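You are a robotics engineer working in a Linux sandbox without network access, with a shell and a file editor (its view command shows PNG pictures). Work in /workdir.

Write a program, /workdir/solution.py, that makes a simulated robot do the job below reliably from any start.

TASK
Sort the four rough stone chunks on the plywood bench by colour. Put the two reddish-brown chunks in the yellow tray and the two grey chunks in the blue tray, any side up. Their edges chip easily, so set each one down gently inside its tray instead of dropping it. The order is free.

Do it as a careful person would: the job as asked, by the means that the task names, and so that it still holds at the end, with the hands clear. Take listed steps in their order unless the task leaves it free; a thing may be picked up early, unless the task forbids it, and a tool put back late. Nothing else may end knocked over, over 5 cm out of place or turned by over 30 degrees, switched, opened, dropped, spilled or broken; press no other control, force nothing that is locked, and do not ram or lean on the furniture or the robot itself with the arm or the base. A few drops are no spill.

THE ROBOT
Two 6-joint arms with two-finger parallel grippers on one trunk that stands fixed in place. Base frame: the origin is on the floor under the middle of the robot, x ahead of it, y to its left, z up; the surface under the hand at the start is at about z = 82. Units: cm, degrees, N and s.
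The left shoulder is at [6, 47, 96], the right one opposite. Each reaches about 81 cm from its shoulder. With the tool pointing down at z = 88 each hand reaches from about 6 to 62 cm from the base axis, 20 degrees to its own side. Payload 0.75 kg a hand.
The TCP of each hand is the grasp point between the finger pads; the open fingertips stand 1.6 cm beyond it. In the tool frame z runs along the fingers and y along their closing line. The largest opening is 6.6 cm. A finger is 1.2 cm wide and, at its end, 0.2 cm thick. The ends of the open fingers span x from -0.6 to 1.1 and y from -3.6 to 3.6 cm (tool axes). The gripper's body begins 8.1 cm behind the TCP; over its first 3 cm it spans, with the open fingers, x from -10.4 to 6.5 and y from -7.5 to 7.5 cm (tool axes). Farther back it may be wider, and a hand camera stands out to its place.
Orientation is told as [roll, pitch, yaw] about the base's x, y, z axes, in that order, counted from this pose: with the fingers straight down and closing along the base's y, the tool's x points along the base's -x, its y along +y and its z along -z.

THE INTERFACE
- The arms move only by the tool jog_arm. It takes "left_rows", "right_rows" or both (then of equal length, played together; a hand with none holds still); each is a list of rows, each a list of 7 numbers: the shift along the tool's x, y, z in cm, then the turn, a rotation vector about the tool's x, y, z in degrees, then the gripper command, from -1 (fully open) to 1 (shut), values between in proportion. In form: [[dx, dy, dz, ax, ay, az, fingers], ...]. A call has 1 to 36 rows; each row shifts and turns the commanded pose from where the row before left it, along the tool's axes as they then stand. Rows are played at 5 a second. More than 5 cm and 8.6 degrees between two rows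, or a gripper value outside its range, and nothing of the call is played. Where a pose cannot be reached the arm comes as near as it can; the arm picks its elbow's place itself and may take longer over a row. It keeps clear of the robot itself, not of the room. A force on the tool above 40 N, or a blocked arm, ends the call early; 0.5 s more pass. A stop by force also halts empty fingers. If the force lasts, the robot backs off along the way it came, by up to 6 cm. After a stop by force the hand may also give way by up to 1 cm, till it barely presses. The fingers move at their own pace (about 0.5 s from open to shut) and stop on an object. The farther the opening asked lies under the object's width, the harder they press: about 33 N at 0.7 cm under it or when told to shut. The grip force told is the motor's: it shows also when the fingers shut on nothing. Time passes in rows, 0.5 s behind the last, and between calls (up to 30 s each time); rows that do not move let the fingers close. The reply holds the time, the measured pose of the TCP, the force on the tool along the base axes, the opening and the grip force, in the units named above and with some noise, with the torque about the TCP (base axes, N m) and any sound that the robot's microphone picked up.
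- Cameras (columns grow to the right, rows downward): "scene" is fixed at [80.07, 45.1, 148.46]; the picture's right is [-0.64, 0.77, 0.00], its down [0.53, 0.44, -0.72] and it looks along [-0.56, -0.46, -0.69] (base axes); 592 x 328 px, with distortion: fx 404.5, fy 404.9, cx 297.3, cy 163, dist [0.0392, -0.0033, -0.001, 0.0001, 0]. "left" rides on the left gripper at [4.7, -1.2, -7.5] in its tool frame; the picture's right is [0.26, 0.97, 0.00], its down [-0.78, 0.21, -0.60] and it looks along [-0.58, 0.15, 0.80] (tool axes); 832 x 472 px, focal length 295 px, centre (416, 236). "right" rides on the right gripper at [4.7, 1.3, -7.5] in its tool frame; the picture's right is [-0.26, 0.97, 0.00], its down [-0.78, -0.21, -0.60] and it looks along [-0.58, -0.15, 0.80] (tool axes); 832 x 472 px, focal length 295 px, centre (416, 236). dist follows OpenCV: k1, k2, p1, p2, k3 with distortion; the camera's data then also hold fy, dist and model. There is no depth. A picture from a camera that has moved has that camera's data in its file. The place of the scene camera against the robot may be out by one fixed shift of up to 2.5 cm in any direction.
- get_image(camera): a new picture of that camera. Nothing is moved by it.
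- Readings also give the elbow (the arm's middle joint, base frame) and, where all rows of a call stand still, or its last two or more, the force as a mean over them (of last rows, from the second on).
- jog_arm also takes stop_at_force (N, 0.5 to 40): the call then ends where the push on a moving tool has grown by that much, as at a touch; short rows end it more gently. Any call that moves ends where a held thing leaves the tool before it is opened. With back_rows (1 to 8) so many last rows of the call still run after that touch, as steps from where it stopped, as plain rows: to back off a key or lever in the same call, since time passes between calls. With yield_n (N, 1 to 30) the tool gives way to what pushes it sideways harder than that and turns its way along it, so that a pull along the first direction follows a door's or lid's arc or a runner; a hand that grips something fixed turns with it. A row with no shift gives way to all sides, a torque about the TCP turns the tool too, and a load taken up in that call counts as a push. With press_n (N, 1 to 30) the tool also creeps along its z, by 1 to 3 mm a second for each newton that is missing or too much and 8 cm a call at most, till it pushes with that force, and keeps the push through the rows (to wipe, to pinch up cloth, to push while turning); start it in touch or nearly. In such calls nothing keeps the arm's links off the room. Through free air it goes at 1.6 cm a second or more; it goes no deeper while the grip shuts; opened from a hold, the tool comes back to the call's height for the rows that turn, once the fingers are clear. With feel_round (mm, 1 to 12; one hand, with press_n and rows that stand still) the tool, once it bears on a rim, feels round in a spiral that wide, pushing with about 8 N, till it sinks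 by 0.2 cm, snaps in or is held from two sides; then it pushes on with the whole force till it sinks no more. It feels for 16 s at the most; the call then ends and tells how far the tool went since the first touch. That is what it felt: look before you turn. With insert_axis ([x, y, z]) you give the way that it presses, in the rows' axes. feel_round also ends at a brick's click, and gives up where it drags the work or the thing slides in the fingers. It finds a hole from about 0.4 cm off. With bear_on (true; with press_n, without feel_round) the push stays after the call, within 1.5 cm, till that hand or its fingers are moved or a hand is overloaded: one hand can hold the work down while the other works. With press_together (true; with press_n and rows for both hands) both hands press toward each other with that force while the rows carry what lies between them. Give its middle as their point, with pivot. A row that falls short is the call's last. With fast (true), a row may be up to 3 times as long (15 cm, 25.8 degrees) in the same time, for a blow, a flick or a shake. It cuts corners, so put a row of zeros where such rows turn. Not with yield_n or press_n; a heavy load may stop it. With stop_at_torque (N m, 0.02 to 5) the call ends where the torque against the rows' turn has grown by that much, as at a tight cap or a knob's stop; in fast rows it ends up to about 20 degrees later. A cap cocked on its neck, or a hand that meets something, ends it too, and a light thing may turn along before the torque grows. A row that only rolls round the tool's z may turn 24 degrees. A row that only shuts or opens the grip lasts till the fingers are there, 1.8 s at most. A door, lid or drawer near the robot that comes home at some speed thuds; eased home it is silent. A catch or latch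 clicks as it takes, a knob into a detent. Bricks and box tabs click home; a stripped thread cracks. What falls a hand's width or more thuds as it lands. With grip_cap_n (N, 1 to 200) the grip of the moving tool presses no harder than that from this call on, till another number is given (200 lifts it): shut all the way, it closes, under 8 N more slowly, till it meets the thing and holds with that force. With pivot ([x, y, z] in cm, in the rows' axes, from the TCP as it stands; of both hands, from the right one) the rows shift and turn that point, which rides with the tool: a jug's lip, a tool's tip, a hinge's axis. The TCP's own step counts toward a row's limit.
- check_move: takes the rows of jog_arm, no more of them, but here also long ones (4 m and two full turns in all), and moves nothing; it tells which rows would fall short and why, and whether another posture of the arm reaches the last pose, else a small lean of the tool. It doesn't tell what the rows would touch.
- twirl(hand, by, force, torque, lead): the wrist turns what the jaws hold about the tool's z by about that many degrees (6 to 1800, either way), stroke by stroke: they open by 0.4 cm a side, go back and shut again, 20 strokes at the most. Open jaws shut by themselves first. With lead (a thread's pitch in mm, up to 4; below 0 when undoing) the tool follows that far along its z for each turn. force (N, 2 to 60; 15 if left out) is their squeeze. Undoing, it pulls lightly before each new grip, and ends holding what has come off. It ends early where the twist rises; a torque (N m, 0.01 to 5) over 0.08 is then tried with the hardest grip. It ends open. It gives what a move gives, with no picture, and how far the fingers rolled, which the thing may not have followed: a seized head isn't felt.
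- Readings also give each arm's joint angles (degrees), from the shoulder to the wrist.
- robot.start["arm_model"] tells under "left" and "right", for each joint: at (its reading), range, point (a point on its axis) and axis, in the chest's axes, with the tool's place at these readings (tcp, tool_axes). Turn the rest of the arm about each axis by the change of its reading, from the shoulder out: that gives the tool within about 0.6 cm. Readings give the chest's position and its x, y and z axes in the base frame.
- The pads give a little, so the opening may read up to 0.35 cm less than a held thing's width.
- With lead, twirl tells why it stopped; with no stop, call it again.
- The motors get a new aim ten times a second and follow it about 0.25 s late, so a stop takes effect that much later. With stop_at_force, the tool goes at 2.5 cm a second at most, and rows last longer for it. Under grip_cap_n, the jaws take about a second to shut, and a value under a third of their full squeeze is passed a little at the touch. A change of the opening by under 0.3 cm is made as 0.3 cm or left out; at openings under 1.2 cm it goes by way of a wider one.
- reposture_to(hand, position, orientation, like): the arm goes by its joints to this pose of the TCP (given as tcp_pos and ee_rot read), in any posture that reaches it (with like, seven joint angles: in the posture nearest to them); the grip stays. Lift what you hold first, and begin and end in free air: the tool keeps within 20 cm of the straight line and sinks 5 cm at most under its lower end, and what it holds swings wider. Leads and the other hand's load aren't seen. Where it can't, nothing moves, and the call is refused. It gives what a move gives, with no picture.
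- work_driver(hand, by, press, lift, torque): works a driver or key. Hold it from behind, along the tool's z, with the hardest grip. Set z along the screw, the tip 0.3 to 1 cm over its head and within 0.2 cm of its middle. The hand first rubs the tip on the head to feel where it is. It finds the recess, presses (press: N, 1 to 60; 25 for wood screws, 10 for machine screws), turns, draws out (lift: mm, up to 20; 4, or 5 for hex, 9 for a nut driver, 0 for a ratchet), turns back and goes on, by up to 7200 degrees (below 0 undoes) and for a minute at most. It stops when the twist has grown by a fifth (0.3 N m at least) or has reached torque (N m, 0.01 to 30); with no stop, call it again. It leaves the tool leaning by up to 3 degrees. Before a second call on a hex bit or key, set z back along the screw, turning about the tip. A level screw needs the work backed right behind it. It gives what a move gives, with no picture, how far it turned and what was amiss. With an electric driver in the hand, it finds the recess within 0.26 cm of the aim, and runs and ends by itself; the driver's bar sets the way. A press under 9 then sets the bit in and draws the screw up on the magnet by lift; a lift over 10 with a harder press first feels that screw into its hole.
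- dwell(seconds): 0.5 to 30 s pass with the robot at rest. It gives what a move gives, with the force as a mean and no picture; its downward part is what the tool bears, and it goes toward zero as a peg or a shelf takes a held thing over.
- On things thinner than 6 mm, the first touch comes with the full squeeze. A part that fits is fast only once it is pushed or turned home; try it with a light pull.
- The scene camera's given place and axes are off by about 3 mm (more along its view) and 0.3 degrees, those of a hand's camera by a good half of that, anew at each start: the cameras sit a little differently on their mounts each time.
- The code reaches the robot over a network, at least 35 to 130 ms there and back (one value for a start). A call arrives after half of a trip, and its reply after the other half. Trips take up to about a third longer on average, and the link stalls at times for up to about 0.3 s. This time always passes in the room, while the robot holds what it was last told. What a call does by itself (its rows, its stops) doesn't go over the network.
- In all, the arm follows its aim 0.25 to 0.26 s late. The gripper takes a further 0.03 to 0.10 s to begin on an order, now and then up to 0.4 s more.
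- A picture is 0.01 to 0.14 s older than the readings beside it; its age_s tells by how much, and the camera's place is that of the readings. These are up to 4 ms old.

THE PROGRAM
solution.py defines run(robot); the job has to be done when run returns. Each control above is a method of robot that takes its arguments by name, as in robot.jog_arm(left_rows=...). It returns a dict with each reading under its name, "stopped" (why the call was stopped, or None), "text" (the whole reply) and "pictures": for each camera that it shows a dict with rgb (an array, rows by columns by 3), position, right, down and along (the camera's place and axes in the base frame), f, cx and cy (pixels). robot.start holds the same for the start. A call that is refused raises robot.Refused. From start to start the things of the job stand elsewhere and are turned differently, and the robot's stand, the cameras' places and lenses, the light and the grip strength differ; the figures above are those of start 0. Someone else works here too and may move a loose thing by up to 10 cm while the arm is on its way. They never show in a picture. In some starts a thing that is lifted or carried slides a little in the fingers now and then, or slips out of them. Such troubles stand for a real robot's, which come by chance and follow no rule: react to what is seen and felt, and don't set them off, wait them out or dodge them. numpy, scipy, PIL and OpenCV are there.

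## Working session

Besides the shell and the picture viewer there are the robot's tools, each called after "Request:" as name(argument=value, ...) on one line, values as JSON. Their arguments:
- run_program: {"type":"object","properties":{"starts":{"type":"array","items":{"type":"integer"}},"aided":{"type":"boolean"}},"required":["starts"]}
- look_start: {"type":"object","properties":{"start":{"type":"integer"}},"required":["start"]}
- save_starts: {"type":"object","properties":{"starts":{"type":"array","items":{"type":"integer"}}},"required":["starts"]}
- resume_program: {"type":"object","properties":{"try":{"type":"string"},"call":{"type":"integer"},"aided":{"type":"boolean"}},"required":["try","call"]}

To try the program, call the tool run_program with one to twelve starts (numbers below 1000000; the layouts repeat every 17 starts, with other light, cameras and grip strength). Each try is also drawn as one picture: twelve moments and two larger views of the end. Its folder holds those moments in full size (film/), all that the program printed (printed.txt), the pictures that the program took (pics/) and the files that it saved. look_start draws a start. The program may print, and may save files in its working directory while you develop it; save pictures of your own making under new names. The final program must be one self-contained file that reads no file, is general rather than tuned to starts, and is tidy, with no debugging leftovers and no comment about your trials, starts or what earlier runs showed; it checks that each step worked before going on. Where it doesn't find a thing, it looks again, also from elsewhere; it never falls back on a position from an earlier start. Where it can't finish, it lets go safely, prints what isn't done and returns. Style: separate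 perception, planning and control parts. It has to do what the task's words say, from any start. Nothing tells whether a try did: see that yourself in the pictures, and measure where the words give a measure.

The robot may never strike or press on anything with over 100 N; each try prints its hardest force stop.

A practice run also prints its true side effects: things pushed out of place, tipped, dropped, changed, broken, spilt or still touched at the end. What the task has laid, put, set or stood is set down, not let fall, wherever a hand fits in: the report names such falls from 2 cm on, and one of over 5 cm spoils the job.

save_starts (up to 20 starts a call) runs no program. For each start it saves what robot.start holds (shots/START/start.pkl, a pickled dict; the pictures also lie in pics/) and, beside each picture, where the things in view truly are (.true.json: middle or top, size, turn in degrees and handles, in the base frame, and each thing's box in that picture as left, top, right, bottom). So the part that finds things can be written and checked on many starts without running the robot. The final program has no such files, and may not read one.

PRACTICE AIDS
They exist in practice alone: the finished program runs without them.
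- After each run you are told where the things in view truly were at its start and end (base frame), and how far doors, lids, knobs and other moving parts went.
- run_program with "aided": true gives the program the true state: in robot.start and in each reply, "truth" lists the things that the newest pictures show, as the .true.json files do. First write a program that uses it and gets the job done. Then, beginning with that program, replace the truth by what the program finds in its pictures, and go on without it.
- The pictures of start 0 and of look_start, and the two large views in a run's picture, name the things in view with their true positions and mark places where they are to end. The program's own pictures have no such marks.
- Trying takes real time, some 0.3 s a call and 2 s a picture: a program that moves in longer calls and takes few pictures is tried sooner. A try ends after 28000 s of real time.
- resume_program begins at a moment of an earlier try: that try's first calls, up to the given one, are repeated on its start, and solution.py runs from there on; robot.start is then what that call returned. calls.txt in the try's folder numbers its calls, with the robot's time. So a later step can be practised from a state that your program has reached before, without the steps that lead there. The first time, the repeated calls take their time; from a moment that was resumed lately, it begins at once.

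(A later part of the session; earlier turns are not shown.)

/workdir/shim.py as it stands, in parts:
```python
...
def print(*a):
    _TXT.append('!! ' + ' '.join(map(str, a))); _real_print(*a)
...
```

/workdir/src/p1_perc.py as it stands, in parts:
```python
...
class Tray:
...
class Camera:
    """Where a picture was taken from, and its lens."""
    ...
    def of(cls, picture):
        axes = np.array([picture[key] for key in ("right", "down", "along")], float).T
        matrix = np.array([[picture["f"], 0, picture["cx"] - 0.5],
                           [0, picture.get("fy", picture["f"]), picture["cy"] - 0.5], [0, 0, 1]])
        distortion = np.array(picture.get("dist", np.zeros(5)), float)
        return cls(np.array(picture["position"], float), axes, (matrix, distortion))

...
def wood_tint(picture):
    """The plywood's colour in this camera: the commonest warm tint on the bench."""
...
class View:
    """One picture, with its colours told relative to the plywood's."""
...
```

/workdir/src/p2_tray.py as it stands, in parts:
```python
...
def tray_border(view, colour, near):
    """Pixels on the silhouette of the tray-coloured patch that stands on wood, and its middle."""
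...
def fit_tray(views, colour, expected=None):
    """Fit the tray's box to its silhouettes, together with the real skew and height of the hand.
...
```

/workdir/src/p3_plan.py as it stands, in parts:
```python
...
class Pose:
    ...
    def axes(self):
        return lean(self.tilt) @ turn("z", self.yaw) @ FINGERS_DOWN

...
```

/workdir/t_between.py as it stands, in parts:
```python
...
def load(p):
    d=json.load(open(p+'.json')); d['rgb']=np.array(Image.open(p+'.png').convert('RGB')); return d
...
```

Request:
run_program(starts=[10200,10201,10202,10203,10204,10205,10206,10207,10208,10209,10210,10211])

```text
start 10200: the program ran to its end; ended at 324 s after 293 calls; force stops 0; side effects: none; picture: runs/027_start10200/film.png
truly, at the start (base frame, cm): rock sample middle [33.5, 15.9, 83.5], turned 84.0 degrees; parts tray middle [35.7, 28.1, 84.0], turned -89.0 degrees; rock sample middle [35.6, 7.5, 83.5], turned -73.0 degrees; parts tray middle [45.8, -8.1, 84.0], turned -92.0 degrees; rock sample middle [48.8, 28.3, 83.5], turned -149.0 degrees; rock sample middle [47.2, 5.9, 83.5], turned 68.0 degrees; circuit board middle [55.9, 0.0, 82.8], turned -89.0 degrees; battery cell middle [55.7, -12.0, 85.2], turned -70.0 degrees; blue servo horn middle [55.4, 36.5, 86.3], turned to -40.0 degrees (shut -80.0, open 80.0); circuit board middle [55.9, 10.0, 82.8], turned -90.0 degrees; servo middle [55.7, 38.0, 83.8], turned -86.0 degrees; red servo horn middle [56.0, 44.6, 86.3], turned to 50.0 degrees (shut -80.0, open 80.0); servo middle [55.7, 46.0, 83.8], turned -96.0 degrees; circuit board middle [55.9, 20.0, 82.8], turned -92.0 degrees; board programmer flash key middle [69.2, -2.5, 86.5], slid to -0.0 (shut 0.0, open 0.3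); battery cell middle [55.7, -30.0, 85.2], turned -70.0 degrees
truly, at the end (base frame, cm): rock sample middle [36.0, 30.9, 83.9], turned 82.0 degrees; parts tray middle [35.9, 28.0, 84.0], turned -89.0 degrees; rock sample middle [45.2, -4.2, 83.9], turned -42.0 degrees; parts tray middle [45.9, -8.0, 84.0], turned -92.0 degrees; rock sample middle [36.1, 24.7, 83.9], turned 159.0 degrees; rock sample middle [45.9, -10.3, 83.9], turned 69.0 degrees; blue servo horn middle [55.4, 36.5, 86.3], turned to -40.0 degrees (shut -80.0, open 80.0); servo middle [55.7, 46.0, 83.8], turned -96.0 degrees; servo middle [55.7, 38.0, 83.8], turned -86.0 degrees; battery cell middle [55.7, -30.0, 85.2], turned -70.0 degrees; soldering station switch middle [53.8, -59.0, 86.0], turned to -0.0 degrees (shut 0.0, open 24.0); iron lead middle [39.7, -67.1, 82.7]; circuit board middle [55.9, 20.0, 82.8], turned -92.0 degrees; soldering station middle [62.0, -64.0, 87.5], turned -90.0 degrees; encoder test rig zero key middle [73.3, -46.0, 99.5], slid to -0.0 (shut 0.0, open 0.3); battery cell middle [55.7, -12.0, 85.2], turned -70.0 degrees
truly, parts that move: blue servo horn turns from -80 (shut) to 80 (open) degrees: -40 at the start, -40 to -40 on the way, -40 at the end; red servo horn turns from -80 (shut) to 80 (open) degrees: 50 at the start, 50 to 50 on the way, 50 at the end; board programmer flash key slides from 0 (shut) to 3 (open) mm: -0 at the start, -0 to -0 on the way, -0 at the end; soldering station switch turns from 0 (shut) to 24 (open) degrees: -0 at the start, -0 to -0 on the way, -0 at the end; cell tester contact arm turns from 0 (shut) to 110 (open) degrees: 110 at the start, 110 to 110 on the way, 110 at the end; cell tester test key slides from 0 (shut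) to 3 (open) mm: -0 at the start, -0 to -0 on the way, -0 at the end; servo tester dial turns from 0 (shut) to 120 (open) degrees: 0 at the start, 0 to 0 on the way, 0 at the end; board programmer safety lid turns from 0 (shut) to 100 (open) degrees: -0 at the start, -0 to -0 on the way, -0 at the end
the tray has moved
the tray has moved
the chunk is no longer where it was
Done: 2 of 2 red chunks are known to lie in the yellow tray.
Done: 2 of 2 grey chunks are known to lie in the blue tray.

start 10201: the program ran to its end; ended at 209 s after 199 calls; force stops 0; side effects: none; picture: runs/027_start10201/film.png
truly, at the start (base frame, cm): rock sample middle [33.1, 11.3, 83.5], turned -109.0 degrees; parts tray middle [40.5, 25.3, 84.0], turned -64.0 degrees; rock sample middle [37.1, 1.4, 83.5], turned 11.0 degrees; parts tray middle [46.0, -22.4, 84.0], turned 154.0 degrees; rock sample middle [45.9, 11.3, 83.5], turned 159.0 degrees; rock sample middle [46.7, -0.5, 83.5], turned 39.0 degrees; battery cell middle [59.0, -18.1, 85.2], turned -70.0 degrees; circuit board middle [59.2, -6.1, 82.8], turned -89.0 degrees; blue servo horn middle [58.7, 30.4, 86.3], turned to -40.0 degrees (shut -80.0, open 80.0); circuit board middle [59.2, 3.9, 82.8], turned -90.0 degrees; circuit board middle [59.2, 13.9, 82.8], turned -92.0 degrees; servo middle [59.0, 31.9, 83.8], turned -86.0 degrees; red servo horn middle [59.3, 38.5, 86.3], turned to 50.0 degrees (shut -80.0, open 80.0); servo middle [59.0, 39.9, 83.8], turned -96.0 degrees
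truly, at the end (base frame, cm): rock sample middle [38.8, 28.1, 83.9], turned -74.0 degrees; parts tray middle [40.0, 25.2, 84.0], turned -63.0 degrees; rock sample middle [49.0, -23.0, 83.9], turned -80.0 degrees; parts tray middle [46.2, -22.2, 84.0], turned 154.0 degrees; rock sample middle [41.5, 22.3, 83.9], turned 109.0 degrees; rock sample middle [43.7, -21.0, 83.9], turned -23.0 degrees; red servo horn middle [59.3, 38.5, 86.3], turned to 50.0 degrees (shut -80.0, open 80.0); battery cell middle [59.0, -36.1, 85.2], turned -70.0 degrees; servo middle [59.0, 39.9, 83.8], turned -96.0 degrees; servo middle [59.0, 31.9, 83.8], turned -86.0 degrees; soldering station switch middle [53.8, -69.0, 86.0], turned to -0.0 degrees (shut 0.0, open 24.0); battery cell middle [59.0, -18.1, 85.2], turned -70.0 degrees; iron lead middle [39.7, -77.1, 82.7]
truly, parts that move: blue servo horn turns from -80 (shut) to 80 (open) degrees: -40 at the start, -40 to -40 on the way, -40 at the end; red servo horn turns from -80 (shut) to 80 (open) degrees: 50 at the start, 50 to 50 on the way, 50 at the end; soldering station switch turns from 0 (shut) to 24 (open) degrees: -0 at the start, -0 to -0 on the way, -0 at the end; cell tester contact arm turns from 0 (shut) to 110 (open) degrees: 110 at the start, 110 to 110 on the way, 110 at the end; board programmer flash key slides from 0 (shut) to 3 (open) mm: -0 at the start, -0 to -0 on the way, -0 at the end; cell tester test key slides from 0 (shut) to 3 (open) mm: -0 at the start, -0 to -0 on the way, -0 at the end; servo tester dial turns from 0 (shut) to 120 (open) degrees: 0 at the start, 0 to 0 on the way, 0 at the end; board programmer safety lid turns from 0 (shut) to 100 (open) degrees: -0 at the start, -0 to -0 on the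 way, -0 at the end
the chunk is no longer where it was
Done: 2 of 2 red chunks are known to lie in the yellow tray.
Done: 2 of 2 grey chunks are known to lie in the blue tray.

start 10202: the program ran to its end; ended at 227 s after 201 calls; force stops 0; side effects: none; picture: runs/027_start10202/film.png
truly, at the start (base frame, cm): rock sample middle [38.9, 11.0, 83.5], turned -128.0 degrees; parts tray middle [43.6, 32.3, 84.0], turned -58.0 degrees; rock sample middle [34.5, -3.0, 83.5], turned 153.0 degrees; parts tray middle [41.6, -23.9, 84.0], turned -19.0 degrees; rock sample middle [48.4, 12.3, 83.5], turned 96.0 degrees; rock sample middle [43.7, 3.6, 83.5], turned 170.0 degrees; blue servo horn middle [54.7, 31.5, 86.3], turned to -40.0 degrees (shut -80.0, open 80.0); circuit board middle [55.2, 15.0, 82.8], turned -92.0 degrees; battery cell middle [55.0, -17.0, 85.2], turned -70.0 degrees; servo middle [55.0, 33.0, 83.8], turned -86.0 degrees; circuit board middle [55.2, -5.0, 82.8], turned -89.0 degrees; red servo horn middle [55.3, 39.6, 86.3], turned to 50.0 degrees (shut -80.0, open 80.0); circuit board middle [55.2, 5.0, 82.8], turned -90.0 degrees; servo middle [55.0, 41.0, 83.8], turned -96.0 degrees; servo tester dial middle [70.0, 24.0, 88.2], turned to 0.0 degrees (shut 0.0, open 120.0); board programmer flash key middle [69.2, -7.5, 86.5], slid to -0.0 (shut 0.0, open 0.3)
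truly, at the end (base frame, cm): rock sample middle [45.5, 29.2, 83.9], turned -70.0 degrees; parts tray middle [43.7, 32.4, 84.0], turned -59.0 degrees; rock sample middle [45.1, -24.9, 83.9], turned 15.0 degrees; parts tray middle [41.8, -23.9, 84.0], turned -19.0 degrees; rock sample middle [42.4, 33.9, 83.9], turned 82.0 degrees; rock sample middle [39.6, -22.9, 83.9], turned 141.0 degrees; red servo horn middle [55.3, 39.6, 86.3], turned to 50.0 degrees (shut -80.0, open 80.0); servo middle [55.0, 41.0, 83.8], turned -96.0 degrees; battery cell middle [55.0, -35.0, 85.2], turned -70.0 degrees; blue servo horn middle [54.7, 31.5, 86.3], turned to -40.0 degrees (shut -80.0, open 80.0); servo middle [55.0, 33.0, 83.8], turned -86.0 degrees; soldering station switch middle [53.8, -64.0, 86.0], turned to -0.0 degrees (shut 0.0, open 24.0); iron lead middle [39.7, -72.1, 82.7]; battery cell middle [55.0, -17.0, 85.2], turned -70.0 degrees; circuit board middle [55.2, 15.0, 82.8], turned -92.0 degrees; encoder test rig zero key middle [73.3, -51.0, 99.5], slid to -0.0 (shut 0.0, open 0.3)
truly, parts that move: blue servo horn turns from -80 (shut) to 80 (open) degrees: -40 at the start, -40 to -40 on the way, -40 at the end; red servo horn turns from -80 (shut) to 80 (open) degrees: 50 at the start, 50 to 50 on the way, 50 at the end; servo tester dial turns from 0 (shut) to 120 (open) degrees: 0 at the start, 0 to 0 on the way, 0 at the end; board programmer flash key slides from 0 (shut) to 3 (open) mm: -0 at the start, -0 to -0 on the way, -0 at the end; cell tester contact arm turns from 0 (shut) to 110 (open) degrees: 110 at the start, 110 to 110 on the way, 110 at the end; cell tester test key slides from 0 (shut) to 3 (open) mm: -0 at the start, -0 to -0 on the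 way, -0 at the end; soldering station switch turns from 0 (shut) to 24 (open) degrees: -0 at the start, -0 to -0 on the way, -0 at the end; soldering station heat dial turns from 0 (shut) to 120 (open) degrees: 0 at the start, 0 to 0 on the way, 0 at the end
the chunk is no longer where it was
Done: 2 of 2 red chunks are known to lie in the yellow tray.
Done: 2 of 2 grey chunks are known to lie in the blue tray.

start 10203: the program ran to its end; ended at 220 s after 199 calls; force stops 0; side effects: none; picture: runs/027_start10203/film.png
truly, at the start (base frame, cm): rock sample middle [33.4, 0.1, 83.5], turned -165.0 degrees; parts tray middle [39.5, 24.2, 84.0], turned -6.0 degrees; rock sample middle [34.2, -7.0, 83.5], turned -177.0 degrees; parts tray middle [38.9, -21.7, 84.0], turned 57.0 degrees; rock sample middle [45.6, 7.6, 83.5], turned 28.0 degrees; rock sample middle [42.0, -3.0, 83.5], turned 101.0 degrees; battery cell middle [55.3, -17.0, 85.2], turned -70.0 degrees; circuit board middle [55.5, -5.0, 82.8], turned -89.0 degrees; circuit board middle [55.5, 15.0, 82.8], turned -92.0 degrees; blue servo horn middle [55.0, 31.5, 86.3], turned to -40.0 degrees (shut -80.0, open 80.0); circuit board middle [55.5, 5.0, 82.8], turned -90.0 degrees; servo middle [55.3, 33.0, 83.8], turned -86.0 degrees; battery cell middle [55.3, -35.0, 85.2], turned -70.0 degrees; board programmer flash key middle [69.2, -7.5, 86.5], slid to -0.0 (shut 0.0, open 0.3); cell tester contact arm middle [72.4, -20.0, 93.5], turned to 110.0 degrees (shut 0.0, open 110.0); servo tester dial middle [70.0, 24.0, 88.2], turned to 0.0 degrees (shut 0.0, open 120.0)
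truly, at the end (base frame, cm): rock sample middle [36.5, 24.5, 83.9], turned -177.0 degrees; parts tray middle [39.5, 24.4, 84.0], turned -6.0 degrees; rock sample middle [41.0, -18.6, 83.9], turned 130.0 degrees; parts tray middle [38.9, -21.6, 84.0], turned 57.0 degrees; rock sample middle [42.9, 23.9, 83.9], turned 18.0 degrees; rock sample middle [37.5, -23.8, 83.9], turned 87.0 degrees; red servo horn middle [55.6, 39.6, 86.3], turned to 50.0 degrees (shut -80.0, open 80.0); battery cell middle [55.3, -35.0, 85.2], turned -70.0 degrees; servo middle [55.3, 41.0, 83.8], turned -96.0 degrees; blue servo horn middle [55.0, 31.5, 86.3], turned to -40.0 degrees (shut -80.0, open 80.0); servo middle [55.3, 33.0, 83.8], turned -86.0 degrees; soldering station switch middle [53.8, -64.0, 86.0], turned to -0.0 degrees (shut 0.0, open 24.0); iron lead middle [39.7, -72.1, 82.7]; battery cell middle [55.3, -17.0, 85.2], turned -70.0 degrees; circuit board middle [55.5, 15.0, 82.8], turned -92.0 degrees; encoder test rig zero key middle [73.3, -51.0, 99.5], slid to -0.0 (shut 0.0, open 0.3)
truly, parts that move: blue servo horn turns from -80 (shut) to 80 (open) degrees: -40 at the start, -40 to -40 on the way, -40 at the end; board programmer flash key slides from 0 (shut) to 3 (open) mm: -0 at the start, -0 to -0 on the way, -0 at the end; cell tester contact arm turns from 0 (shut) to 110 (open) degrees: 110 at the start, 110 to 110 on the way, 110 at the end; servo tester dial turns from 0 (shut) to 120 (open) degrees: 0 at the start, 0 to 0 on the way, 0 at the end; cell tester test key slides from 0 (shut) to 3 (open) mm: -0 at the start, -0 to -0 on the way, -0 at the end; soldering station switch turns from 0 (shut) to 24 (open) degrees: -0 at the start, -0 to -0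 on the way, -0 at the end; red servo horn turns from -80 (shut) to 80 (open) degrees: 50 at the start, 50 to 50 on the way, 50 at the end; board programmer safety lid turns from 0 (shut) to 100 (open) degrees: -0 at the start, -0 to -0 on the way, -0 at the end
the chunk is no longer where it was
Done: 2 of 2 red chunks are known to lie in the yellow tray.
Done: 2 of 2 grey chunks are known to lie in the blue tray.

start 10204: the program ran to its end; ended at 192 s after 192 calls; force stops 0; side effects: none; picture: runs/027_start10204/film.png
truly, at the start (base frame, cm): rock sample middle [33.3, -1.6, 83.5], turned -101.0 degrees; parts tray middle [46.6, 25.9, 84.0], turned -82.0 degrees; rock sample middle [35.8, -9.4, 83.5], turned 58.0 degrees; parts tray middle [42.8, -24.4, 84.0], turned -120.0 degrees; rock sample middle [40.6, 13.2, 83.5], turned 148.0 degrees; rock sample middle [45.1, -9.7, 83.5], turned -151.0 degrees; blue servo horn middle [58.7, 24.8, 86.3], turned to -40.0 degrees (shut -80.0, open 80.0); servo middle [59.0, 26.3, 83.8], turned -86.0 degrees; circuit board middle [59.2, 8.3, 82.8], turned -92.0 degrees; red servo horn middle [59.3, 32.9, 86.3], turned to 50.0 degrees (shut -80.0, open 80.0); servo middle [59.0, 34.3, 83.8], turned -96.0 degrees; circuit board middle [59.2, -11.7, 82.8], turned -89.0 degrees; battery cell middle [59.0, -23.7, 85.2], turned -70.0 degrees; circuit board middle [59.2, -1.7, 82.8], turned -90.0 degrees; servo tester dial middle [70.0, 19.0, 88.2], turned to 0.0 degrees (shut 0.0, open 120.0)
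truly, at the end (base frame, cm): rock sample middle [46.1, 29.2, 83.9], turned -101.0 degrees; parts tray middle [46.3, 25.9, 84.0], turned -82.0 degrees; rock sample middle [41.7, -26.7, 83.9], turned 54.0 degrees; parts tray middle [42.9, -24.3, 84.0], turned -120.0 degrees; rock sample middle [46.8, 22.8, 83.9], turned 132.0 degrees; rock sample middle [44.7, -21.3, 83.9], turned -122.0 degrees; battery cell middle [59.0, -41.7, 85.2], turned -70.0 degrees; red servo horn middle [59.3, 32.9, 86.3], turned to 50.0 degrees (shut -80.0, open 80.0); servo middle [59.0, 34.3, 83.8], turned -96.0 degrees; blue servo horn middle [58.7, 24.8, 86.3], turned to -40.0 degrees (shut -80.0, open 80.0); servo middle [59.0, 26.3, 83.8], turned -86.0 degrees; battery cell middle [59.0, -23.7, 85.2], turned -70.0 degrees; iron lead middle [39.7, -77.1, 82.7]
truly, parts that move: blue servo horn turns from -80 (shut) to 80 (open) degrees: -40 at the start, -40 to -40 on the way, -40 at the end; red servo horn turns from -80 (shut) to 80 (open) degrees: 50 at the start, 50 to 50 on the way, 50 at the end; servo tester dial turns from 0 (shut) to 120 (open) degrees: 0 at the start, 0 to 0 on the way, 0 at the end; soldering station switch turns from 0 (shut) to 24 (open) degrees: -0 at the start, -0 to -0 on the way, -0 at the end; cell tester contact arm turns from 0 (shut) to 110 (open) degrees: 110 at the start, 110 to 110 on the way, 110 at the end; cell tester test key slides from 0 (shut) to 3 (open) mm: -0 at the start, -0 to -0 on the way, -0 at the end; board programmer flash key slides from 0 (shut) to 3 (open) mm: -0 at the start, -0 to -0 on the way, -0 at the end; board programmer firmware dial turns from 0 (shut) to 120 (open) degrees: 0 at the start, 0 to 0 on the way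, 0 at the end
Done: 2 of 2 red chunks are known to lie in the yellow tray.
Done: 2 of 2 grey chunks are known to lie in the blue tray.

start 10205: the program ran to its end; ended at 310 s after 283 calls; force stops 0; side effects: none; picture: runs/027_start10205/film.png
truly, at the start (base frame, cm): rock sample middle [43.6, -6.2, 83.5], turned -114.0 degrees; parts tray middle [39.8, 17.1, 84.0], turned 153.0 degrees; rock sample middle [39.8, -16.8, 83.5], turned -168.0 degrees; parts tray middle [43.4, -39.2, 84.0], turned -171.0 degrees; rock sample middle [52.3, -6.5, 83.5], turned 12.0 degrees; rock sample middle [48.1, -18.0, 83.5], turned 92.0 degrees; battery cell middle [59.0, -31.6, 85.2], turned -70.0 degrees; circuit board middle [59.2, -19.6, 82.8], turned -89.0 degrees; circuit board middle [59.2, -9.6, 82.8], turned -90.0 degrees; blue servo horn middle [58.7, 16.9, 86.3], turned to -40.0 degrees (shut -80.0, open 80.0); battery cell middle [59.0, -49.6, 85.2], turned -70.0 degrees; servo middle [59.0, 18.4, 83.8], turned -86.0 degrees; circuit board middle [59.2, 0.4, 82.8], turned -92.0 degrees; cell tester test key middle [70.2, -23.0, 86.7], slid to -0.0 (shut 0.0, open 0.3); red servo horn middle [59.3, 25.0, 86.3], turned to 50.0 degrees (shut -80.0, open 80.0); cell tester contact arm middle [72.4, -15.0, 93.5], turned to 110.0 degrees (shut 0.0, open 110.0)
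truly, at the end (base frame, cm): rock sample middle [42.4, 15.8, 83.9], turned -54.0 degrees; parts tray middle [39.5, 17.6, 84.0], turned 153.0 degrees; rock sample middle [47.3, -38.6, 83.9], turned -170.0 degrees; parts tray middle [43.5, -39.2, 84.0], turned -171.0 degrees; rock sample middle [37.2, 18.4, 83.9], turned -7.0 degrees; rock sample middle [41.1, -39.4, 83.9], turned 66.0 degrees; soldering station switch middle [53.8, -59.0, 86.0], turned to -0.0 degrees (shut 0.0, open 24.0); iron lead middle [39.7, -67.1, 82.7]; battery cell middle [59.0, -49.6, 85.2], turned -70.0 degrees; battery cell middle [59.0, -31.6, 85.2], turned -70.0 degrees; red servo horn middle [59.3, 25.0, 86.3], turned to 50.0 degrees (shut -80.0, open 80.0); servo middle [59.0, 26.4, 83.8], turned -96.0 degrees; soldering station middle [62.0, -64.0, 87.5], turned -90.0 degrees; blue servo horn middle [58.7, 16.9, 86.3], turned to -40.0 degrees (shut -80.0, open 80.0); servo middle [59.0, 18.4, 83.8], turned -86.0 degrees; circuit board middle [59.2, -19.6, 82.8], turned -89.0 degrees
truly, parts that move: blue servo horn turns from -80 (shut) to 80 (open) degrees: -40 at the start, -40 to -40 on the way, -40 at the end; cell tester test key slides from 0 (shut) to 3 (open) mm: -0 at the start, -0 to -0 on the way, -0 at the end; red servo horn turns from -80 (shut) to 80 (open) degrees: 50 at the start, 50 to 50 on the way, 50 at the end; cell tester contact arm turns from 0 (shut) to 110 (open) degrees: 110 at the start, 110 to 110 on the way, 110 at the end; soldering station switch turns from 0 (shut) to 24 (open) degrees: -0 at the start, -0 to -0 on the way, -0 at the end; encoder test rig handwheel turns from 0 (shut) to 360 (open) degrees: 0 at the start, 0 to 0 on the way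, 0 at the end; servo tester dial turns from 0 (shut) to 120 (open) degrees: 0 at the start, 0 to 0 on the way, 0 at the end; board programmer flash key slides from 0 (shut) to 3 (open) mm: -0 at the start, -0 to -0 on the way, -0 at the end
the chunk is no longer where it was
Done: 2 of 2 red chunks are known to lie in the yellow tray.
Done: 2 of 2 grey chunks are known to lie in the blue tray.

start 10206: the program ran to its end; ended at 255 s after 227 calls; force stops 0; side effects: none; picture: runs/027_start10206/film.png
truly, at the start (base frame, cm): rock sample middle [42.8, 12.2, 83.5], turned -97.0 degrees; parts tray middle [45.2, 30.1, 84.0], turned 68.0 degrees; rock sample middle [41.2, 2.1, 83.5], turned -97.0 degrees; parts tray middle [43.9, -14.3, 84.0], turned 33.0 degrees; rock sample middle [50.2, 13.1, 83.5], turned -166.0 degrees; rock sample middle [55.6, 6.2, 83.5], turned 160.0 degrees; blue servo horn middle [63.7, 35.6, 86.3], turned to -40.0 degrees (shut -80.0, open 80.0); servo middle [64.0, 37.1, 83.8], turned -86.0 degrees; circuit board middle [64.2, 19.1, 82.8], turned -92.0 degrees; red servo horn middle [64.3, 43.7, 86.3], turned to 50.0 degrees (shut -80.0, open 80.0); servo middle [64.0, 45.1, 83.8], turned -96.0 degrees; circuit board middle [64.2, 9.1, 82.8], turned -90.0 degrees; servo tester dial middle [75.0, 24.0, 88.2], turned to 0.0 degrees (shut 0.0, open 120.0); battery cell middle [64.0, -12.9, 85.2], turned -70.0 degrees; circuit board middle [64.2, -0.9, 82.8], turned -89.0 degrees
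truly, at the end (base frame, cm): rock sample middle [46.7, 33.2, 83.9], turned -142.0 degrees; parts tray middle [45.2, 30.1, 84.0], turned 67.0 degrees; rock sample middle [46.7, -12.9, 83.9], turned -145.0 degrees; parts tray middle [44.0, -14.7, 84.0], turned 32.0 degrees; rock sample middle [44.2, 27.2, 83.9], turned 105.0 degrees; rock sample middle [41.5, -15.9, 83.9], turned 91.0 degrees; red servo horn middle [64.3, 43.7, 86.3], turned to 50.0 degrees (shut -80.0, open 80.0); blue servo horn middle [63.7, 35.6, 86.3], turned to -40.0 degrees (shut -80.0, open 80.0); iron lead middle [44.7, -72.1, 82.7]; servo middle [64.0, 45.1, 83.8], turned -96.0 degrees; soldering station switch middle [58.8, -64.0, 86.0], turned to -0.0 degrees (shut 0.0, open 24.0); battery cell middle [64.0, -30.9, 85.2], turned -70.0 degrees
truly, parts that move: blue servo horn turns from -80 (shut) to 80 (open) degrees: -40 at the start, -40 to -40 on the way, -40 at the end; red servo horn turns from -80 (shut) to 80 (open) degrees: 50 at the start, 50 to 50 on the way, 50 at the end; servo tester dial turns from 0 (shut) to 120 (open) degrees: 0 at the start, 0 to 0 on the way, 0 at the end; cell tester contact arm turns from 0 (shut) to 110 (open) degrees: 110 at the start, 110 to 110 on the way, 110 at the end; board programmer flash key slides from 0 (shut) to 3 (open) mm: -0 at the start, -0 to -0 on the way, -0 at the end; cell tester test key slides from 0 (shut) to 3 (open) mm: -0 at the start, -0 to -0 on the way, -0 at the end; board programmer safety lid turns from 0 (shut) to 100 (open) degrees: -0 at the start, -0 to -0 on the way, -0 at the end; board programmer firmware dial turns from 0 (shut) to 120 (open) degrees: 0 at the start, 0 to 0 on the way, 0 at the end
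Done: 2 of 2 red chunks are known to lie in the yellow tray.
Done: 2 of 2 grey chunks are known to lie in the blue tray.

start 10207: the program ran to its end; ended at 217 s after 197 calls; force stops 0; side effects: none; picture: runs/027_start10207/film.png
truly, at the start (base frame, cm): rock sample middle [42.5, 15.6, 83.5], turned 33.0 degrees; parts tray middle [39.6, 29.8, 84.0], turned 122.0 degrees; rock sample middle [34.8, 3.6, 83.5], turned -140.0 degrees; parts tray middle [39.2, -24.6, 84.0], turned 5.0 degrees; rock sample middle [34.0, 11.9, 83.5], turned -132.0 degrees; rock sample middle [47.0, -6.6, 83.5], turned -136.0 degrees; circuit board middle [55.4, -10.0, 82.8], turned -89.0 degrees; battery cell middle [55.2, -22.0, 85.2], turned -70.0 degrees; circuit board middle [55.4, 0.0, 82.8], turned -90.0 degrees; circuit board middle [55.4, 10.0, 82.8], turned -92.0 degrees; board programmer flash key middle [69.2, -12.5, 86.5], slid to -0.0 (shut 0.0, open 0.3); blue servo horn middle [54.9, 26.5, 86.3], turned to -40.0 degrees (shut -80.0, open 80.0); battery cell middle [55.2, -40.0, 85.2], turned -70.0 degrees; board programmer safety lid middle [71.3, -0.2, 87.6], turned to -0.0 degrees (shut 0.0, open 100.0); servo middle [55.2, 28.0, 83.8], turned -86.0 degrees; cell tester contact arm middle [72.4, -25.0, 93.5], turned to 110.0 degrees (shut 0.0, open 110.0)
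truly, at the end (base frame, cm): rock sample middle [41.4, 26.7, 83.9], turned 88.0 degrees; parts tray middle [39.7, 29.8, 84.0], turned 122.0 degrees; rock sample middle [42.3, -24.1, 83.9], turned 177.0 degrees; parts tray middle [39.3, -24.5, 84.0], turned 6.0 degrees; rock sample middle [38.1, 32.0, 83.9], turned -60.0 degrees; rock sample middle [36.5, -24.5, 83.9], turned -128.0 degrees; battery cell middle [55.2, -40.0, 85.2], turned -70.0 degrees; servo middle [55.2, 36.0, 83.8], turned -96.0 degrees; blue servo horn middle [54.9, 26.5, 86.3], turned to -40.0 degrees (shut -80.0, open 80.0); servo middle [55.2, 28.0, 83.8], turned -86.0 degrees; battery cell middle [55.2, -22.0, 85.2], turned -70.0 degrees; soldering station switch middle [53.8, -69.0, 86.0], turned to -0.0 degrees (shut 0.0, open 24.0); iron lead middle [39.7, -77.1, 82.7]
truly, parts that move: board programmer flash key slides from 0 (shut) to 3 (open) mm: -0 at the start, -0 to -0 on the way, -0 at the end; blue servo horn turns from -80 (shut) to 80 (open) degrees: -40 at the start, -40 to -40 on the way, -40 at the end; board programmer safety lid turns from 0 (shut) to 100 (open) degrees: -0 at the start, -0 to -0 on the way, -0 at the end; cell tester contact arm turns from 0 (shut) to 110 (open) degrees: 110 at the start, 110 to 110 on the way, 110 at the end; red servo horn turns from -80 (shut) to 80 (open) degrees: 50 at the start, 50 to 50 on the way, 50 at the end; soldering station switch turns from 0 (shut) to 24 (open) degrees: -0 at the start, -0 to -0 on the way, -0 at the end; cell tester test key slides from 0 (shut) to 3 (open) mm: -0 at the start, -0 to -0 on the way, -0 at the end; servo tester dial turns from 0 (shut) to 120 (open) degrees: 0 at the start, 0 to 0 on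 the way, 0 at the end
the chunk is no longer where it was
Done: 2 of 2 red chunks are known to lie in the yellow tray.
Done: 2 of 2 grey chunks are known to lie in the blue tray.

start 10208: the program ran to its end; ended at 217 s after 204 calls; force stops 0; side effects: none; picture: runs/027_start10208/film.png
truly, at the start (base frame, cm): rock sample middle [36.1, 6.1, 83.5], turned 128.0 degrees; parts tray middle [38.3, 22.5, 84.0], turned -42.0 degrees; rock sample middle [35.4, -2.5, 83.5], turned -107.0 degrees; parts tray middle [40.0, -22.5, 84.0], turned 90.0 degrees; rock sample middle [44.4, 3.7, 83.5], turned -172.0 degrees; rock sample middle [46.6, -3.7, 83.5], turned 38.0 degrees; blue servo horn middle [53.8, 26.5, 86.3], turned to -40.0 degrees (shut -80.0, open 80.0); servo middle [54.1, 28.0, 83.8], turned -86.0 degrees; circuit board middle [54.3, 10.0, 82.8], turned -92.0 degrees; red servo horn middle [54.4, 34.6, 86.3], turned to 50.0 degrees (shut -80.0, open 80.0); servo middle [54.1, 36.0, 83.8], turned -96.0 degrees; circuit board middle [54.3, 0.0, 82.8], turned -90.0 degrees; servo tester dial middle [70.0, 19.0, 88.2], turned to 0.0 degrees (shut 0.0, open 120.0); battery cell middle [54.1, -22.0, 85.2], turned -70.0 degrees; circuit board middle [54.3, -10.0, 82.8], turned -89.0 degrees; board programmer safety lid middle [71.3, -0.2, 87.6], turned to -0.0 degrees (shut 0.0, open 100.0)
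truly, at the end (base frame, cm): rock sample middle [41.1, 20.1, 83.9], turned 124.0 degrees; parts tray middle [38.4, 22.4, 84.0], turned -42.0 degrees; rock sample middle [39.9, -18.6, 83.9], turned -97.0 degrees; parts tray middle [40.0, -22.5, 84.0], turned 91.0 degrees; rock sample middle [36.5, 24.2, 83.9], turned 175.0 degrees; rock sample middle [39.8, -24.6, 83.9], turned 92.0 degrees; battery cell middle [54.1, -40.0, 85.2], turned -70.0 degrees; servo middle [54.1, 36.0, 83.8], turned -96.0 degrees; blue servo horn middle [53.8, 26.5, 86.3], turned to -40.0 degrees (shut -80.0, open 80.0); servo middle [54.1, 28.0, 83.8], turned -86.0 degrees; battery cell middle [54.1, -22.0, 85.2], turned -70.0 degrees; soldering station switch middle [53.8, -69.0, 86.0], turned to -0.0 degrees (shut 0.0, open 24.0); iron lead middle [39.7, -77.1, 82.7]
truly, parts that move: blue servo horn turns from -80 (shut) to 80 (open) degrees: -40 at the start, -40 to -40 on the way, -40 at the end; red servo horn turns from -80 (shut) to 80 (open) degrees: 50 at the start, 50 to 50 on the way, 50 at the end; servo tester dial turns from 0 (shut) to 120 (open) degrees: 0 at the start, 0 to 0 on the way, 0 at the end; board programmer safety lid turns from 0 (shut) to 100 (open) degrees: -0 at the start, -0 to -0 on the way, -0 at the end; soldering station switch turns from 0 (shut) to 24 (open) degrees: -0 at the start, -0 to -0 on the way, -0 at the end; cell tester contact arm turns from 0 (shut) to 110 (open) degrees: 110 at the start, 110 to 110 on the way, 110 at the end; cell tester test key slides from 0 (shut) to 3 (open) mm: -0 at the start, -0 to -0 on the way, -0 at the end; board programmer flash key slides from 0 (shut) to 3 (open) mm: -0 at the start, -0 to -0 on the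 way, -0 at the end
the chunk is no longer where it was
Done: 2 of 2 red chunks are known to lie in the yellow tray.
Done: 2 of 2 grey chunks are known to lie in the blue tray.

start 10209: the program ran to its end; ended at 969 s after 483 calls; force stops 0; side effects: none; picture: runs/027_start10209/film.png
truly, at the start (base frame, cm): rock sample middle [35.2, 8.6, 83.5], turned 22.0 degrees; parts tray middle [37.4, 33.4, 84.0], turned 69.0 degrees; rock sample middle [37.0, 0.8, 83.5], turned -56.0 degrees; parts tray middle [44.3, -18.3, 84.0], turned 80.0 degrees; rock sample middle [46.6, 12.4, 83.5], turned 14.0 degrees; rock sample middle [48.1, 2.3, 83.5], turned -85.0 degrees; blue servo horn middle [55.1, 31.5, 86.3], turned to -40.0 degrees (shut -80.0, open 80.0); servo middle [55.4, 33.0, 83.8], turned -86.0 degrees; red servo horn middle [55.7, 39.6, 86.3], turned to 50.0 degrees (shut -80.0, open 80.0); battery cell middle [55.4, -17.0, 85.2], turned -70.0 degrees; circuit board middle [55.6, -5.0, 82.8], turned -89.0 degrees; circuit board middle [55.6, 15.0, 82.8], turned -92.0 degrees; servo middle [55.4, 41.0, 83.8], turned -96.0 degrees; circuit board middle [55.6, 5.0, 82.8], turned -90.0 degrees; servo tester dial middle [70.0, 24.0, 88.2], turned to 0.0 degrees (shut 0.0, open 120.0)
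truly, at the end (base frame, cm): rock sample middle [36.4, 30.5, 83.9], turned -114.0 degrees; parts tray middle [37.5, 33.4, 84.0], turned 69.0 degrees; rock sample middle [44.9, -14.4, 83.9], turned -112.0 degrees; parts tray middle [44.3, -18.3, 84.0], turned 80.0 degrees; rock sample middle [38.5, 36.1, 83.9], turned 79.0 degrees; rock sample middle [48.1, 2.3, 83.5], turned -85.0 degrees; blue servo horn middle [55.1, 31.5, 86.3], turned to -40.0 degrees (shut -80.0, open 80.0); battery cell middle [55.4, -35.0, 85.2], turned -70.0 degrees; soldering station switch middle [53.8, -64.0, 86.0], turned to -0.0 degrees (shut 0.0, open 24.0); iron lead middle [39.7, -72.1, 82.7]; battery cell middle [55.4, -17.0, 85.2], turned -70.0 degrees; soldering station heat dial middle [53.2, -70.8, 85.4], turned to 0.0 degrees (shut 0.0, open 120.0); circuit board middle [55.6, 15.0, 82.8], turned -92.0 degrees; encoder test rig zero key middle [73.3, -51.0, 99.5], slid to -0.0 (shut 0.0, open 0.3)
truly, parts that move: blue servo horn turns from -80 (shut) to 80 (open) degrees: -40 at the start, -40 to -40 on the way, -40 at the end; red servo horn turns from -80 (shut) to 80 (open) degrees: 50 at the start, 50 to 50 on the way, 50 at the end; servo tester dial turns from 0 (shut) to 120 (open) degrees: 0 at the start, 0 to 0 on the way, 0 at the end; soldering station switch turns from 0 (shut) to 24 (open) degrees: -0 at the start, -0 to -0 on the way, -0 at the end; soldering station heat dial turns from 0 (shut) to 120 (open) degrees: 0 at the start, 0 to 0 on the way, 0 at the end; cell tester contact arm turns from 0 (shut) to 110 (open) degrees: 110 at the start, 110 to 110 on the way, 110 at the end; cell tester test key slides from 0 (shut) to 3 (open) mm: -0 at the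 start, -0 to -0 on the way, -0 at the end; board programmer flash key slides from 0 (shut) to 3 (open) mm: -0 at the start, -0 to -0 on the way, -0 at the end
the chunk is no longer where it was
Done: 2 of 2 red chunks are known to lie in the yellow tray.
Not done: 1 of 2 grey chunks are known to lie in the blue tray.

start 10210: the program ran to its end; ended at 258 s after 239 calls; force stops 0; side effects: none; picture: runs/027_start10210/film.png
truly, at the start (base frame, cm): rock sample middle [44.8, 9.2, 83.5], turned -80.0 degrees; parts tray middle [46.5, 36.5, 84.0], turned -139.0 degrees; rock sample middle [37.8, -4.9, 83.5], turned -93.0 degrees; parts tray middle [50.9, -18.6, 84.0], turned 3.0 degrees; rock sample middle [54.1, 14.1, 83.5], turned 0.0 degrees; rock sample middle [56.4, 8.0, 83.5], turned -2.0 degrees; circuit board middle [64.2, 18.8, 82.8], turned -92.0 degrees; blue servo horn middle [63.7, 35.3, 86.3], turned to -40.0 degrees (shut -80.0, open 80.0); circuit board middle [64.2, 8.8, 82.8], turned -90.0 degrees; servo middle [64.0, 36.8, 83.8], turned -86.0 degrees; red servo horn middle [64.3, 43.4, 86.3], turned to 50.0 degrees (shut -80.0, open 80.0); circuit board middle [64.2, -1.2, 82.8], turned -89.0 degrees; servo tester dial middle [75.0, 24.0, 88.2], turned to 0.0 degrees (shut 0.0, open 120.0); servo middle [64.0, 44.8, 83.8], turned -96.0 degrees; battery cell middle [64.0, -13.2, 85.2], turned -70.0 degrees; board programmer safety lid middle [76.3, 4.8, 87.6], turned to -0.0 degrees (shut 0.0, open 100.0)
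truly, at the end (base frame, cm): rock sample middle [48.9, 38.2, 83.9], turned 89.0 degrees; parts tray middle [46.4, 36.6, 84.0], turned -139.0 degrees; rock sample middle [47.9, -18.5, 83.9], turned -179.0 degrees; parts tray middle [51.0, -18.6, 84.0], turned 3.0 degrees; rock sample middle [44.1, 34.0, 83.9], turned 72.0 degrees; rock sample middle [54.1, -18.9, 83.9], turned -63.0 degrees; red servo horn middle [64.3, 43.4, 86.3], turned to 50.0 degrees (shut -80.0, open 80.0); blue servo horn middle [63.7, 35.3, 86.3], turned to -40.0 degrees (shut -80.0, open 80.0); servo middle [64.0, 44.8, 83.8], turned -96.0 degrees; iron lead middle [44.7, -72.1, 82.7]; servo middle [64.0, 36.8, 83.8], turned -86.0 degrees; soldering station switch middle [58.8, -64.0, 86.0], turned to -0.0 degrees (shut 0.0, open 24.0); battery cell middle [64.0, -31.2, 85.2], turned -70.0 degrees
truly, parts that move: blue servo horn turns from -80 (shut) to 80 (open) degrees: -40 at the start, -40 to -40 on the way, -40 at the end; red servo horn turns from -80 (shut) to 80 (open) degrees: 50 at the start, 50 to 50 on the way, 50 at the end; servo tester dial turns from 0 (shut) to 120 (open) degrees: 0 at the start, 0 to 0 on the way, 0 at the end; board programmer safety lid turns from 0 (shut) to 100 (open) degrees: -0 at the start, -0 to -0 on the way, -0 at the end; soldering station switch turns from 0 (shut) to 24 (open) degrees: -0 at the start, -0 to -0 on the way, -0 at the end; soldering station heat dial turns from 0 (shut) to 120 (open) degrees: 0 at the start, 0 to 0 on the way, 0 at the end; cell tester contact arm turns from 0 (shut) to 110 (open) degrees: 110 at the start, 110 to 110 on the way, 110 at the end; cell tester test key slides from 0 (shut) to 3 (open) mm: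 -0 at the start, -0 to -0 on the way, -0 at the end
no chunk lies where one was expected
Done: 2 of 2 red chunks are known to lie in the yellow tray.
Done: 2 of 2 grey chunks are known to lie in the blue tray.

start 10211: the program ran to its end; ended at 215 s after 190 calls; force stops 0; side effects: none; picture: runs/027_start10211/film.png
truly, at the start (base frame, cm): rock sample middle [33.8, 4.0, 83.5], turned 2.0 degrees; parts tray middle [37.9, 18.3, 84.0], turned 65.0 degrees; rock sample middle [37.8, -2.8, 83.5], turned -159.0 degrees; parts tray middle [44.6, -27.3, 84.0], turned 91.0 degrees; rock sample middle [46.6, 3.8, 83.5], turned -140.0 degrees; rock sample middle [45.6, -6.6, 83.5], turned -76.0 degrees; blue servo horn middle [54.6, 26.5, 86.3], turned to -40.0 degrees (shut -80.0, open 80.0); battery cell middle [54.9, -22.0, 85.2], turned -70.0 degrees; circuit board middle [55.1, 10.0, 82.8], turned -92.0 degrees; circuit board middle [55.1, -10.0, 82.8], turned -89.0 degrees; servo middle [54.9, 28.0, 83.8], turned -86.0 degrees; circuit board middle [55.1, 0.0, 82.8], turned -90.0 degrees; red servo horn middle [55.2, 34.6, 86.3], turned to 50.0 degrees (shut -80.0, open 80.0); servo middle [54.9, 36.0, 83.8], turned -96.0 degrees; battery cell middle [54.9, -40.0, 85.2], turned -70.0 degrees; board programmer flash key middle [69.2, -12.5, 86.5], slid to -0.0 (shut 0.0, open 0.3)
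truly, at the end (base frame, cm): rock sample middle [36.7, 14.9, 83.9], turned -128.0 degrees; parts tray middle [37.9, 18.2, 84.0], turned 65.0 degrees; rock sample middle [44.8, -28.7, 83.9], turned -96.0 degrees; parts tray middle [44.6, -27.3, 84.0], turned 91.0 degrees; rock sample middle [38.9, 20.3, 83.9], turned 91.0 degrees; rock sample middle [44.8, -23.6, 83.9], turned -17.0 degrees; battery cell middle [54.9, -40.0, 85.2], turned -70.0 degrees; battery cell middle [54.9, -22.0, 85.2], turned -70.0 degrees; soldering station switch middle [53.8, -69.0, 86.0], turned to -0.0 degrees (shut 0.0, open 24.0); iron lead middle [39.7, -77.1, 82.7]
truly, parts that move: blue servo horn turns from -80 (shut) to 80 (open) degrees: -40 at the start, -40 to -40 on the way, -40 at the end; red servo horn turns from -80 (shut) to 80 (open) degrees: 50 at the start, 50 to 50 on the way, 50 at the end; board programmer flash key slides from 0 (shut) to 3 (open) mm: -0 at the start, -0 to -0 on the way, -0 at the end; soldering station switch turns from 0 (shut) to 24 (open) degrees: -0 at the start, -0 to -0 on the way, -0 at the end; cell tester test key slides from 0 (shut) to 3 (open) mm: -0 at the start, -0 to -0 on the way, -0 at the end; cell tester contact arm turns from 0 (shut) to 110 (open) degrees: 110 at the start, 110 to 110 on the way, 110 at the end; servo tester dial turns from 0 (shut) to 120 (open) degrees: 0 at the start, 0 to 0 on the way, 0 at the end; board programmer safety lid turns from 0 (shut) to 100 (open) degrees: -0 at the start, -0 to -0 on the way, -0 at the end
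Done: 2 of 2 red chunks are known to lie in the yellow tray.
Done: 2 of 2 grey chunks are known to lie in the blue tray.
```

```bash
cd /workdir && python3 - <<'E'
import glob,json
for d,sl in (('027_start10209',slice(28,48)),('027_start10200',slice(3,40))):
    F=sorted(glob.glob(f'runs/{d}/pics/*.json'))
    print(d,len(F),[(f.split('/')[-1][:-5],[round(x) for x in json.load(open(f))['position']]) for f in F[sl]])
E
```

```text
027_start10209 147 [('130_left', [34, 20, 106]), ('132_left', [38, 11, 104]), ('135_left', [38, 11, 97]), ('146_left', [38, 12, 92]), ('151_left', [40, 43, 103]), ('153_left', [39, 41, 99]), ('155_left', [37, 35, 99]), ('173_left', [37, 35, 91]), ('177_left', [39, 42, 106]), ('181_right', [38, -8, 105]), ('185_left', [39, 10, 105]), ('188_right', [38, -8, 105]), ('192_left', [39, 10, 105]), ('196_right', [38, -8, 105]), ('199_left', [39, 10, 105]), ('203_right', [38, -8, 105]), ('206_left', [39, 10, 105]), ('210_right', [38, -8, 105]), ('213_left', [39, 10, 105]), ('217_right', [38, -8, 105])]
027_start10200 63 [('004_scene', [84, 37, 149]), ('006_right', [43, -17, 108]), ('010_left', [32, 38, 108]), ('013_left', [39, 32, 106]), ('015_left', [44, 31, 104]), ('017_left', [44, 30, 97]), ('029_left', [44, 30, 91]), ('034_left', [34, 38, 104]), ('036_left', [34, 37, 99]), ('038_left', [34, 30, 99]), ('057_left', [35, 29, 92]), ('062_left', [34, 37, 107]), ('064_left', [27, 22, 106]), ('066_left', [32, 21, 104]), ('069_left', [32, 21, 97]), ('080_left', [32, 20, 92]), ('085_left', [34, 38, 103]), ('088_left', [35, 37, 99]), ('105_left', [35, 35, 92]), ('110_left', [34, 37, 107]), ('114_right', [29, -3, 105]), ('116_right', [38, -5, 103]), ('118_right', [37, -3, 95]), ('130_right', [35, 0, 90]), ('135_right', [44, -23, 101]), ('137_right', [44, -21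, 97]), ('139_right', [48, -11, 97]), ('143_right', [44, -24, 101]), ('145_right', [44, -21, 97]), ('147_right', [48, -11, 97]), ('172_right', [44, -17, 106]), ('174_right', [29, -4, 105]), ('177_right', [34, -4, 103]), ('179_right', [35, -1, 96]), ('190_right', [34, 1, 90]), ('194_right', [44, -22, 101]), ('196_right', [44, -20, 97])]
```

View /workdir/runs/027_start10209/film.png

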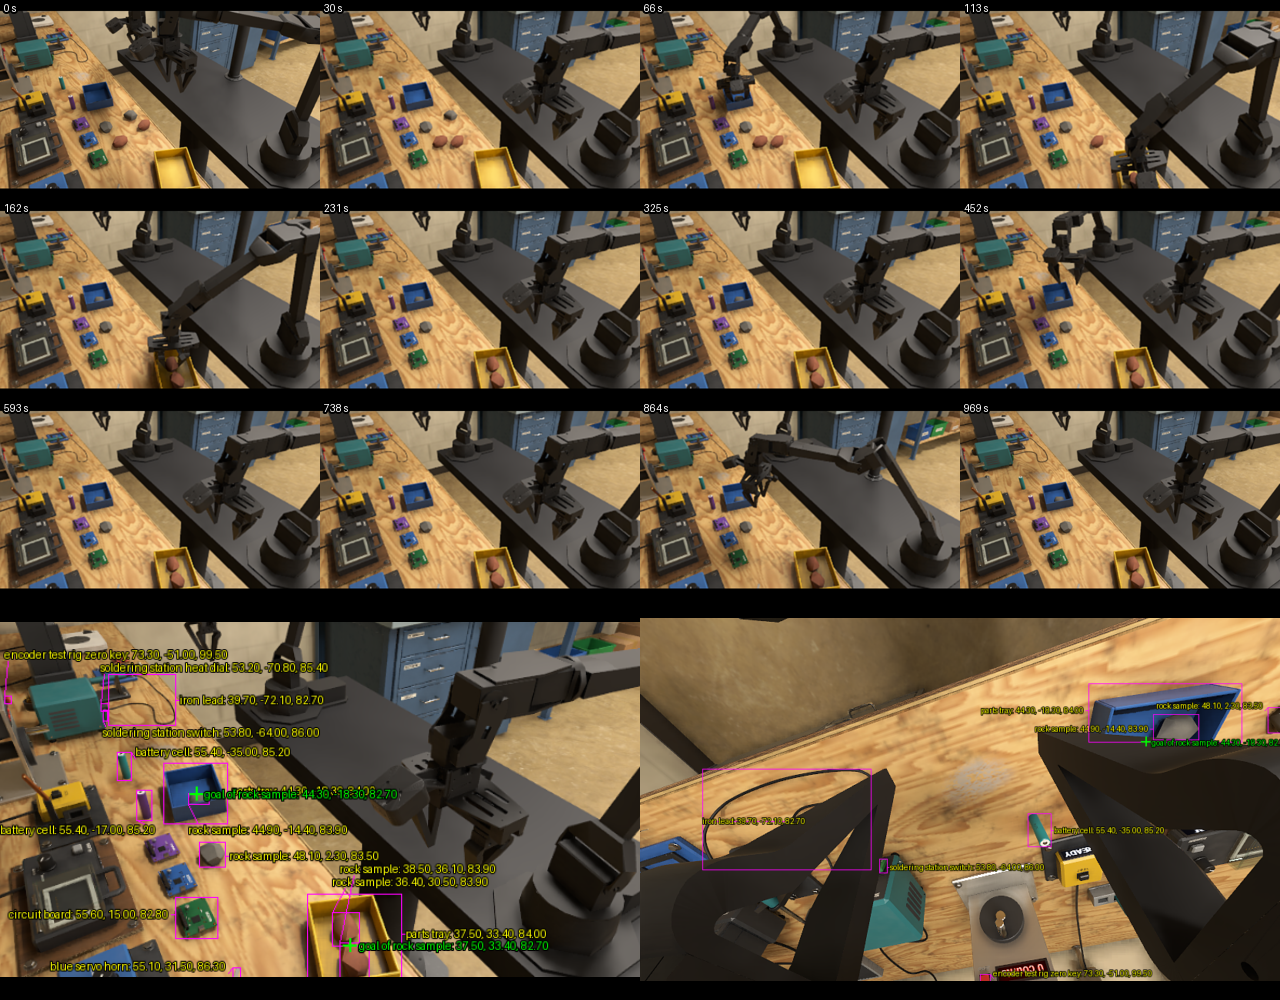

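```bash
cd /workdir && cat > t_one.py <<'E'
import sys,json,numpy as np,cv2,final_v2 as S
from PIL import Image
np.set_printoptions(precision=2,suppress=True,linewidth=200)
RT={'right':(np.array([[-0.26,0.97,0],[-0.78,-0.21,-0.6],[-0.58,-0.15,0.8]]).T,[4.7,1.3,-7.5]),'left':(np.array([[0.26,0.97,0],[-0.78,0.21,-0.6],[-0.58,0.15,0.8]]).T,[4.7,-1.2,-7.5])}
def load(p):
    d=json.load(open(p+'.json')); d['rgb']=np.array(Image.open(p+'.png').convert('RGB')); return d
def view(d,n,gap=4.0,holding=True):
    h=n.split('_')[1]; pic=load(d+n); cam=S.Camera.of(pic); axes=cam.axes@np.linalg.inv(RT[h][0])
    u,_,vt=np.linalg.svd(axes); axes=u@vt
    v=S.View(pic,S.wood_tint(load(d+'000_'+h)),(cam.position-axes@RT[h][1],axes,gap,holding)); v.rgb=pic['rgb']; return v
if __name__=='__main__':
    d='runs/027_start10200/pics/'
    V=[view(d,n) for n in ('135_right','137_right','139_right')]
    exp=S.Tray('blue',np.array([45.8,-8.1]),88.)
    for k in (1,2,3):
        f=S.fit_tray(V[:k],'blue',exp); print(k,f and (f.tray,f.skew,f.doubt))
    ims=[]
    for v in V:
        im=v.rgb.copy(); im2=im.copy(); im2[v.trays['blue']]=(0,255,255); im2[v.hidden]//=2
        b=S.tray_border(v,'blue',exp.centre)
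        if b:
            for p in b[0]: cv2.circle(im,tuple(map(int,p)),2,(255,0,0),-1)
        print(b and (len(b[0]),b[1]))
        ims.append(np.hstack([im,im2]))
    Image.fromarray(np.vstack(ims)).resize((1040,885)).save('v_one.png')
E
python3 t_one.py
```

```text
1 (Tray(colour='blue', centre=array([45.86, -7.88]), yaw=np.float64(86.52011062904327)), array([2.98, 0.28, 0.02]), np.float64(0.5601216909488653))
2 (Tray(colour='blue', centre=array([45.49, -7.71]), yaw=np.float64(89.23635856152279)), array([ 3.22, -0.02,  2.49]), np.float64(0.22589595076587174))
3 None
(186, array([ 44.72, -13.57]))
(185, array([ 45.15, -12.93]))
(147, array([45.57, -5.09]))
```

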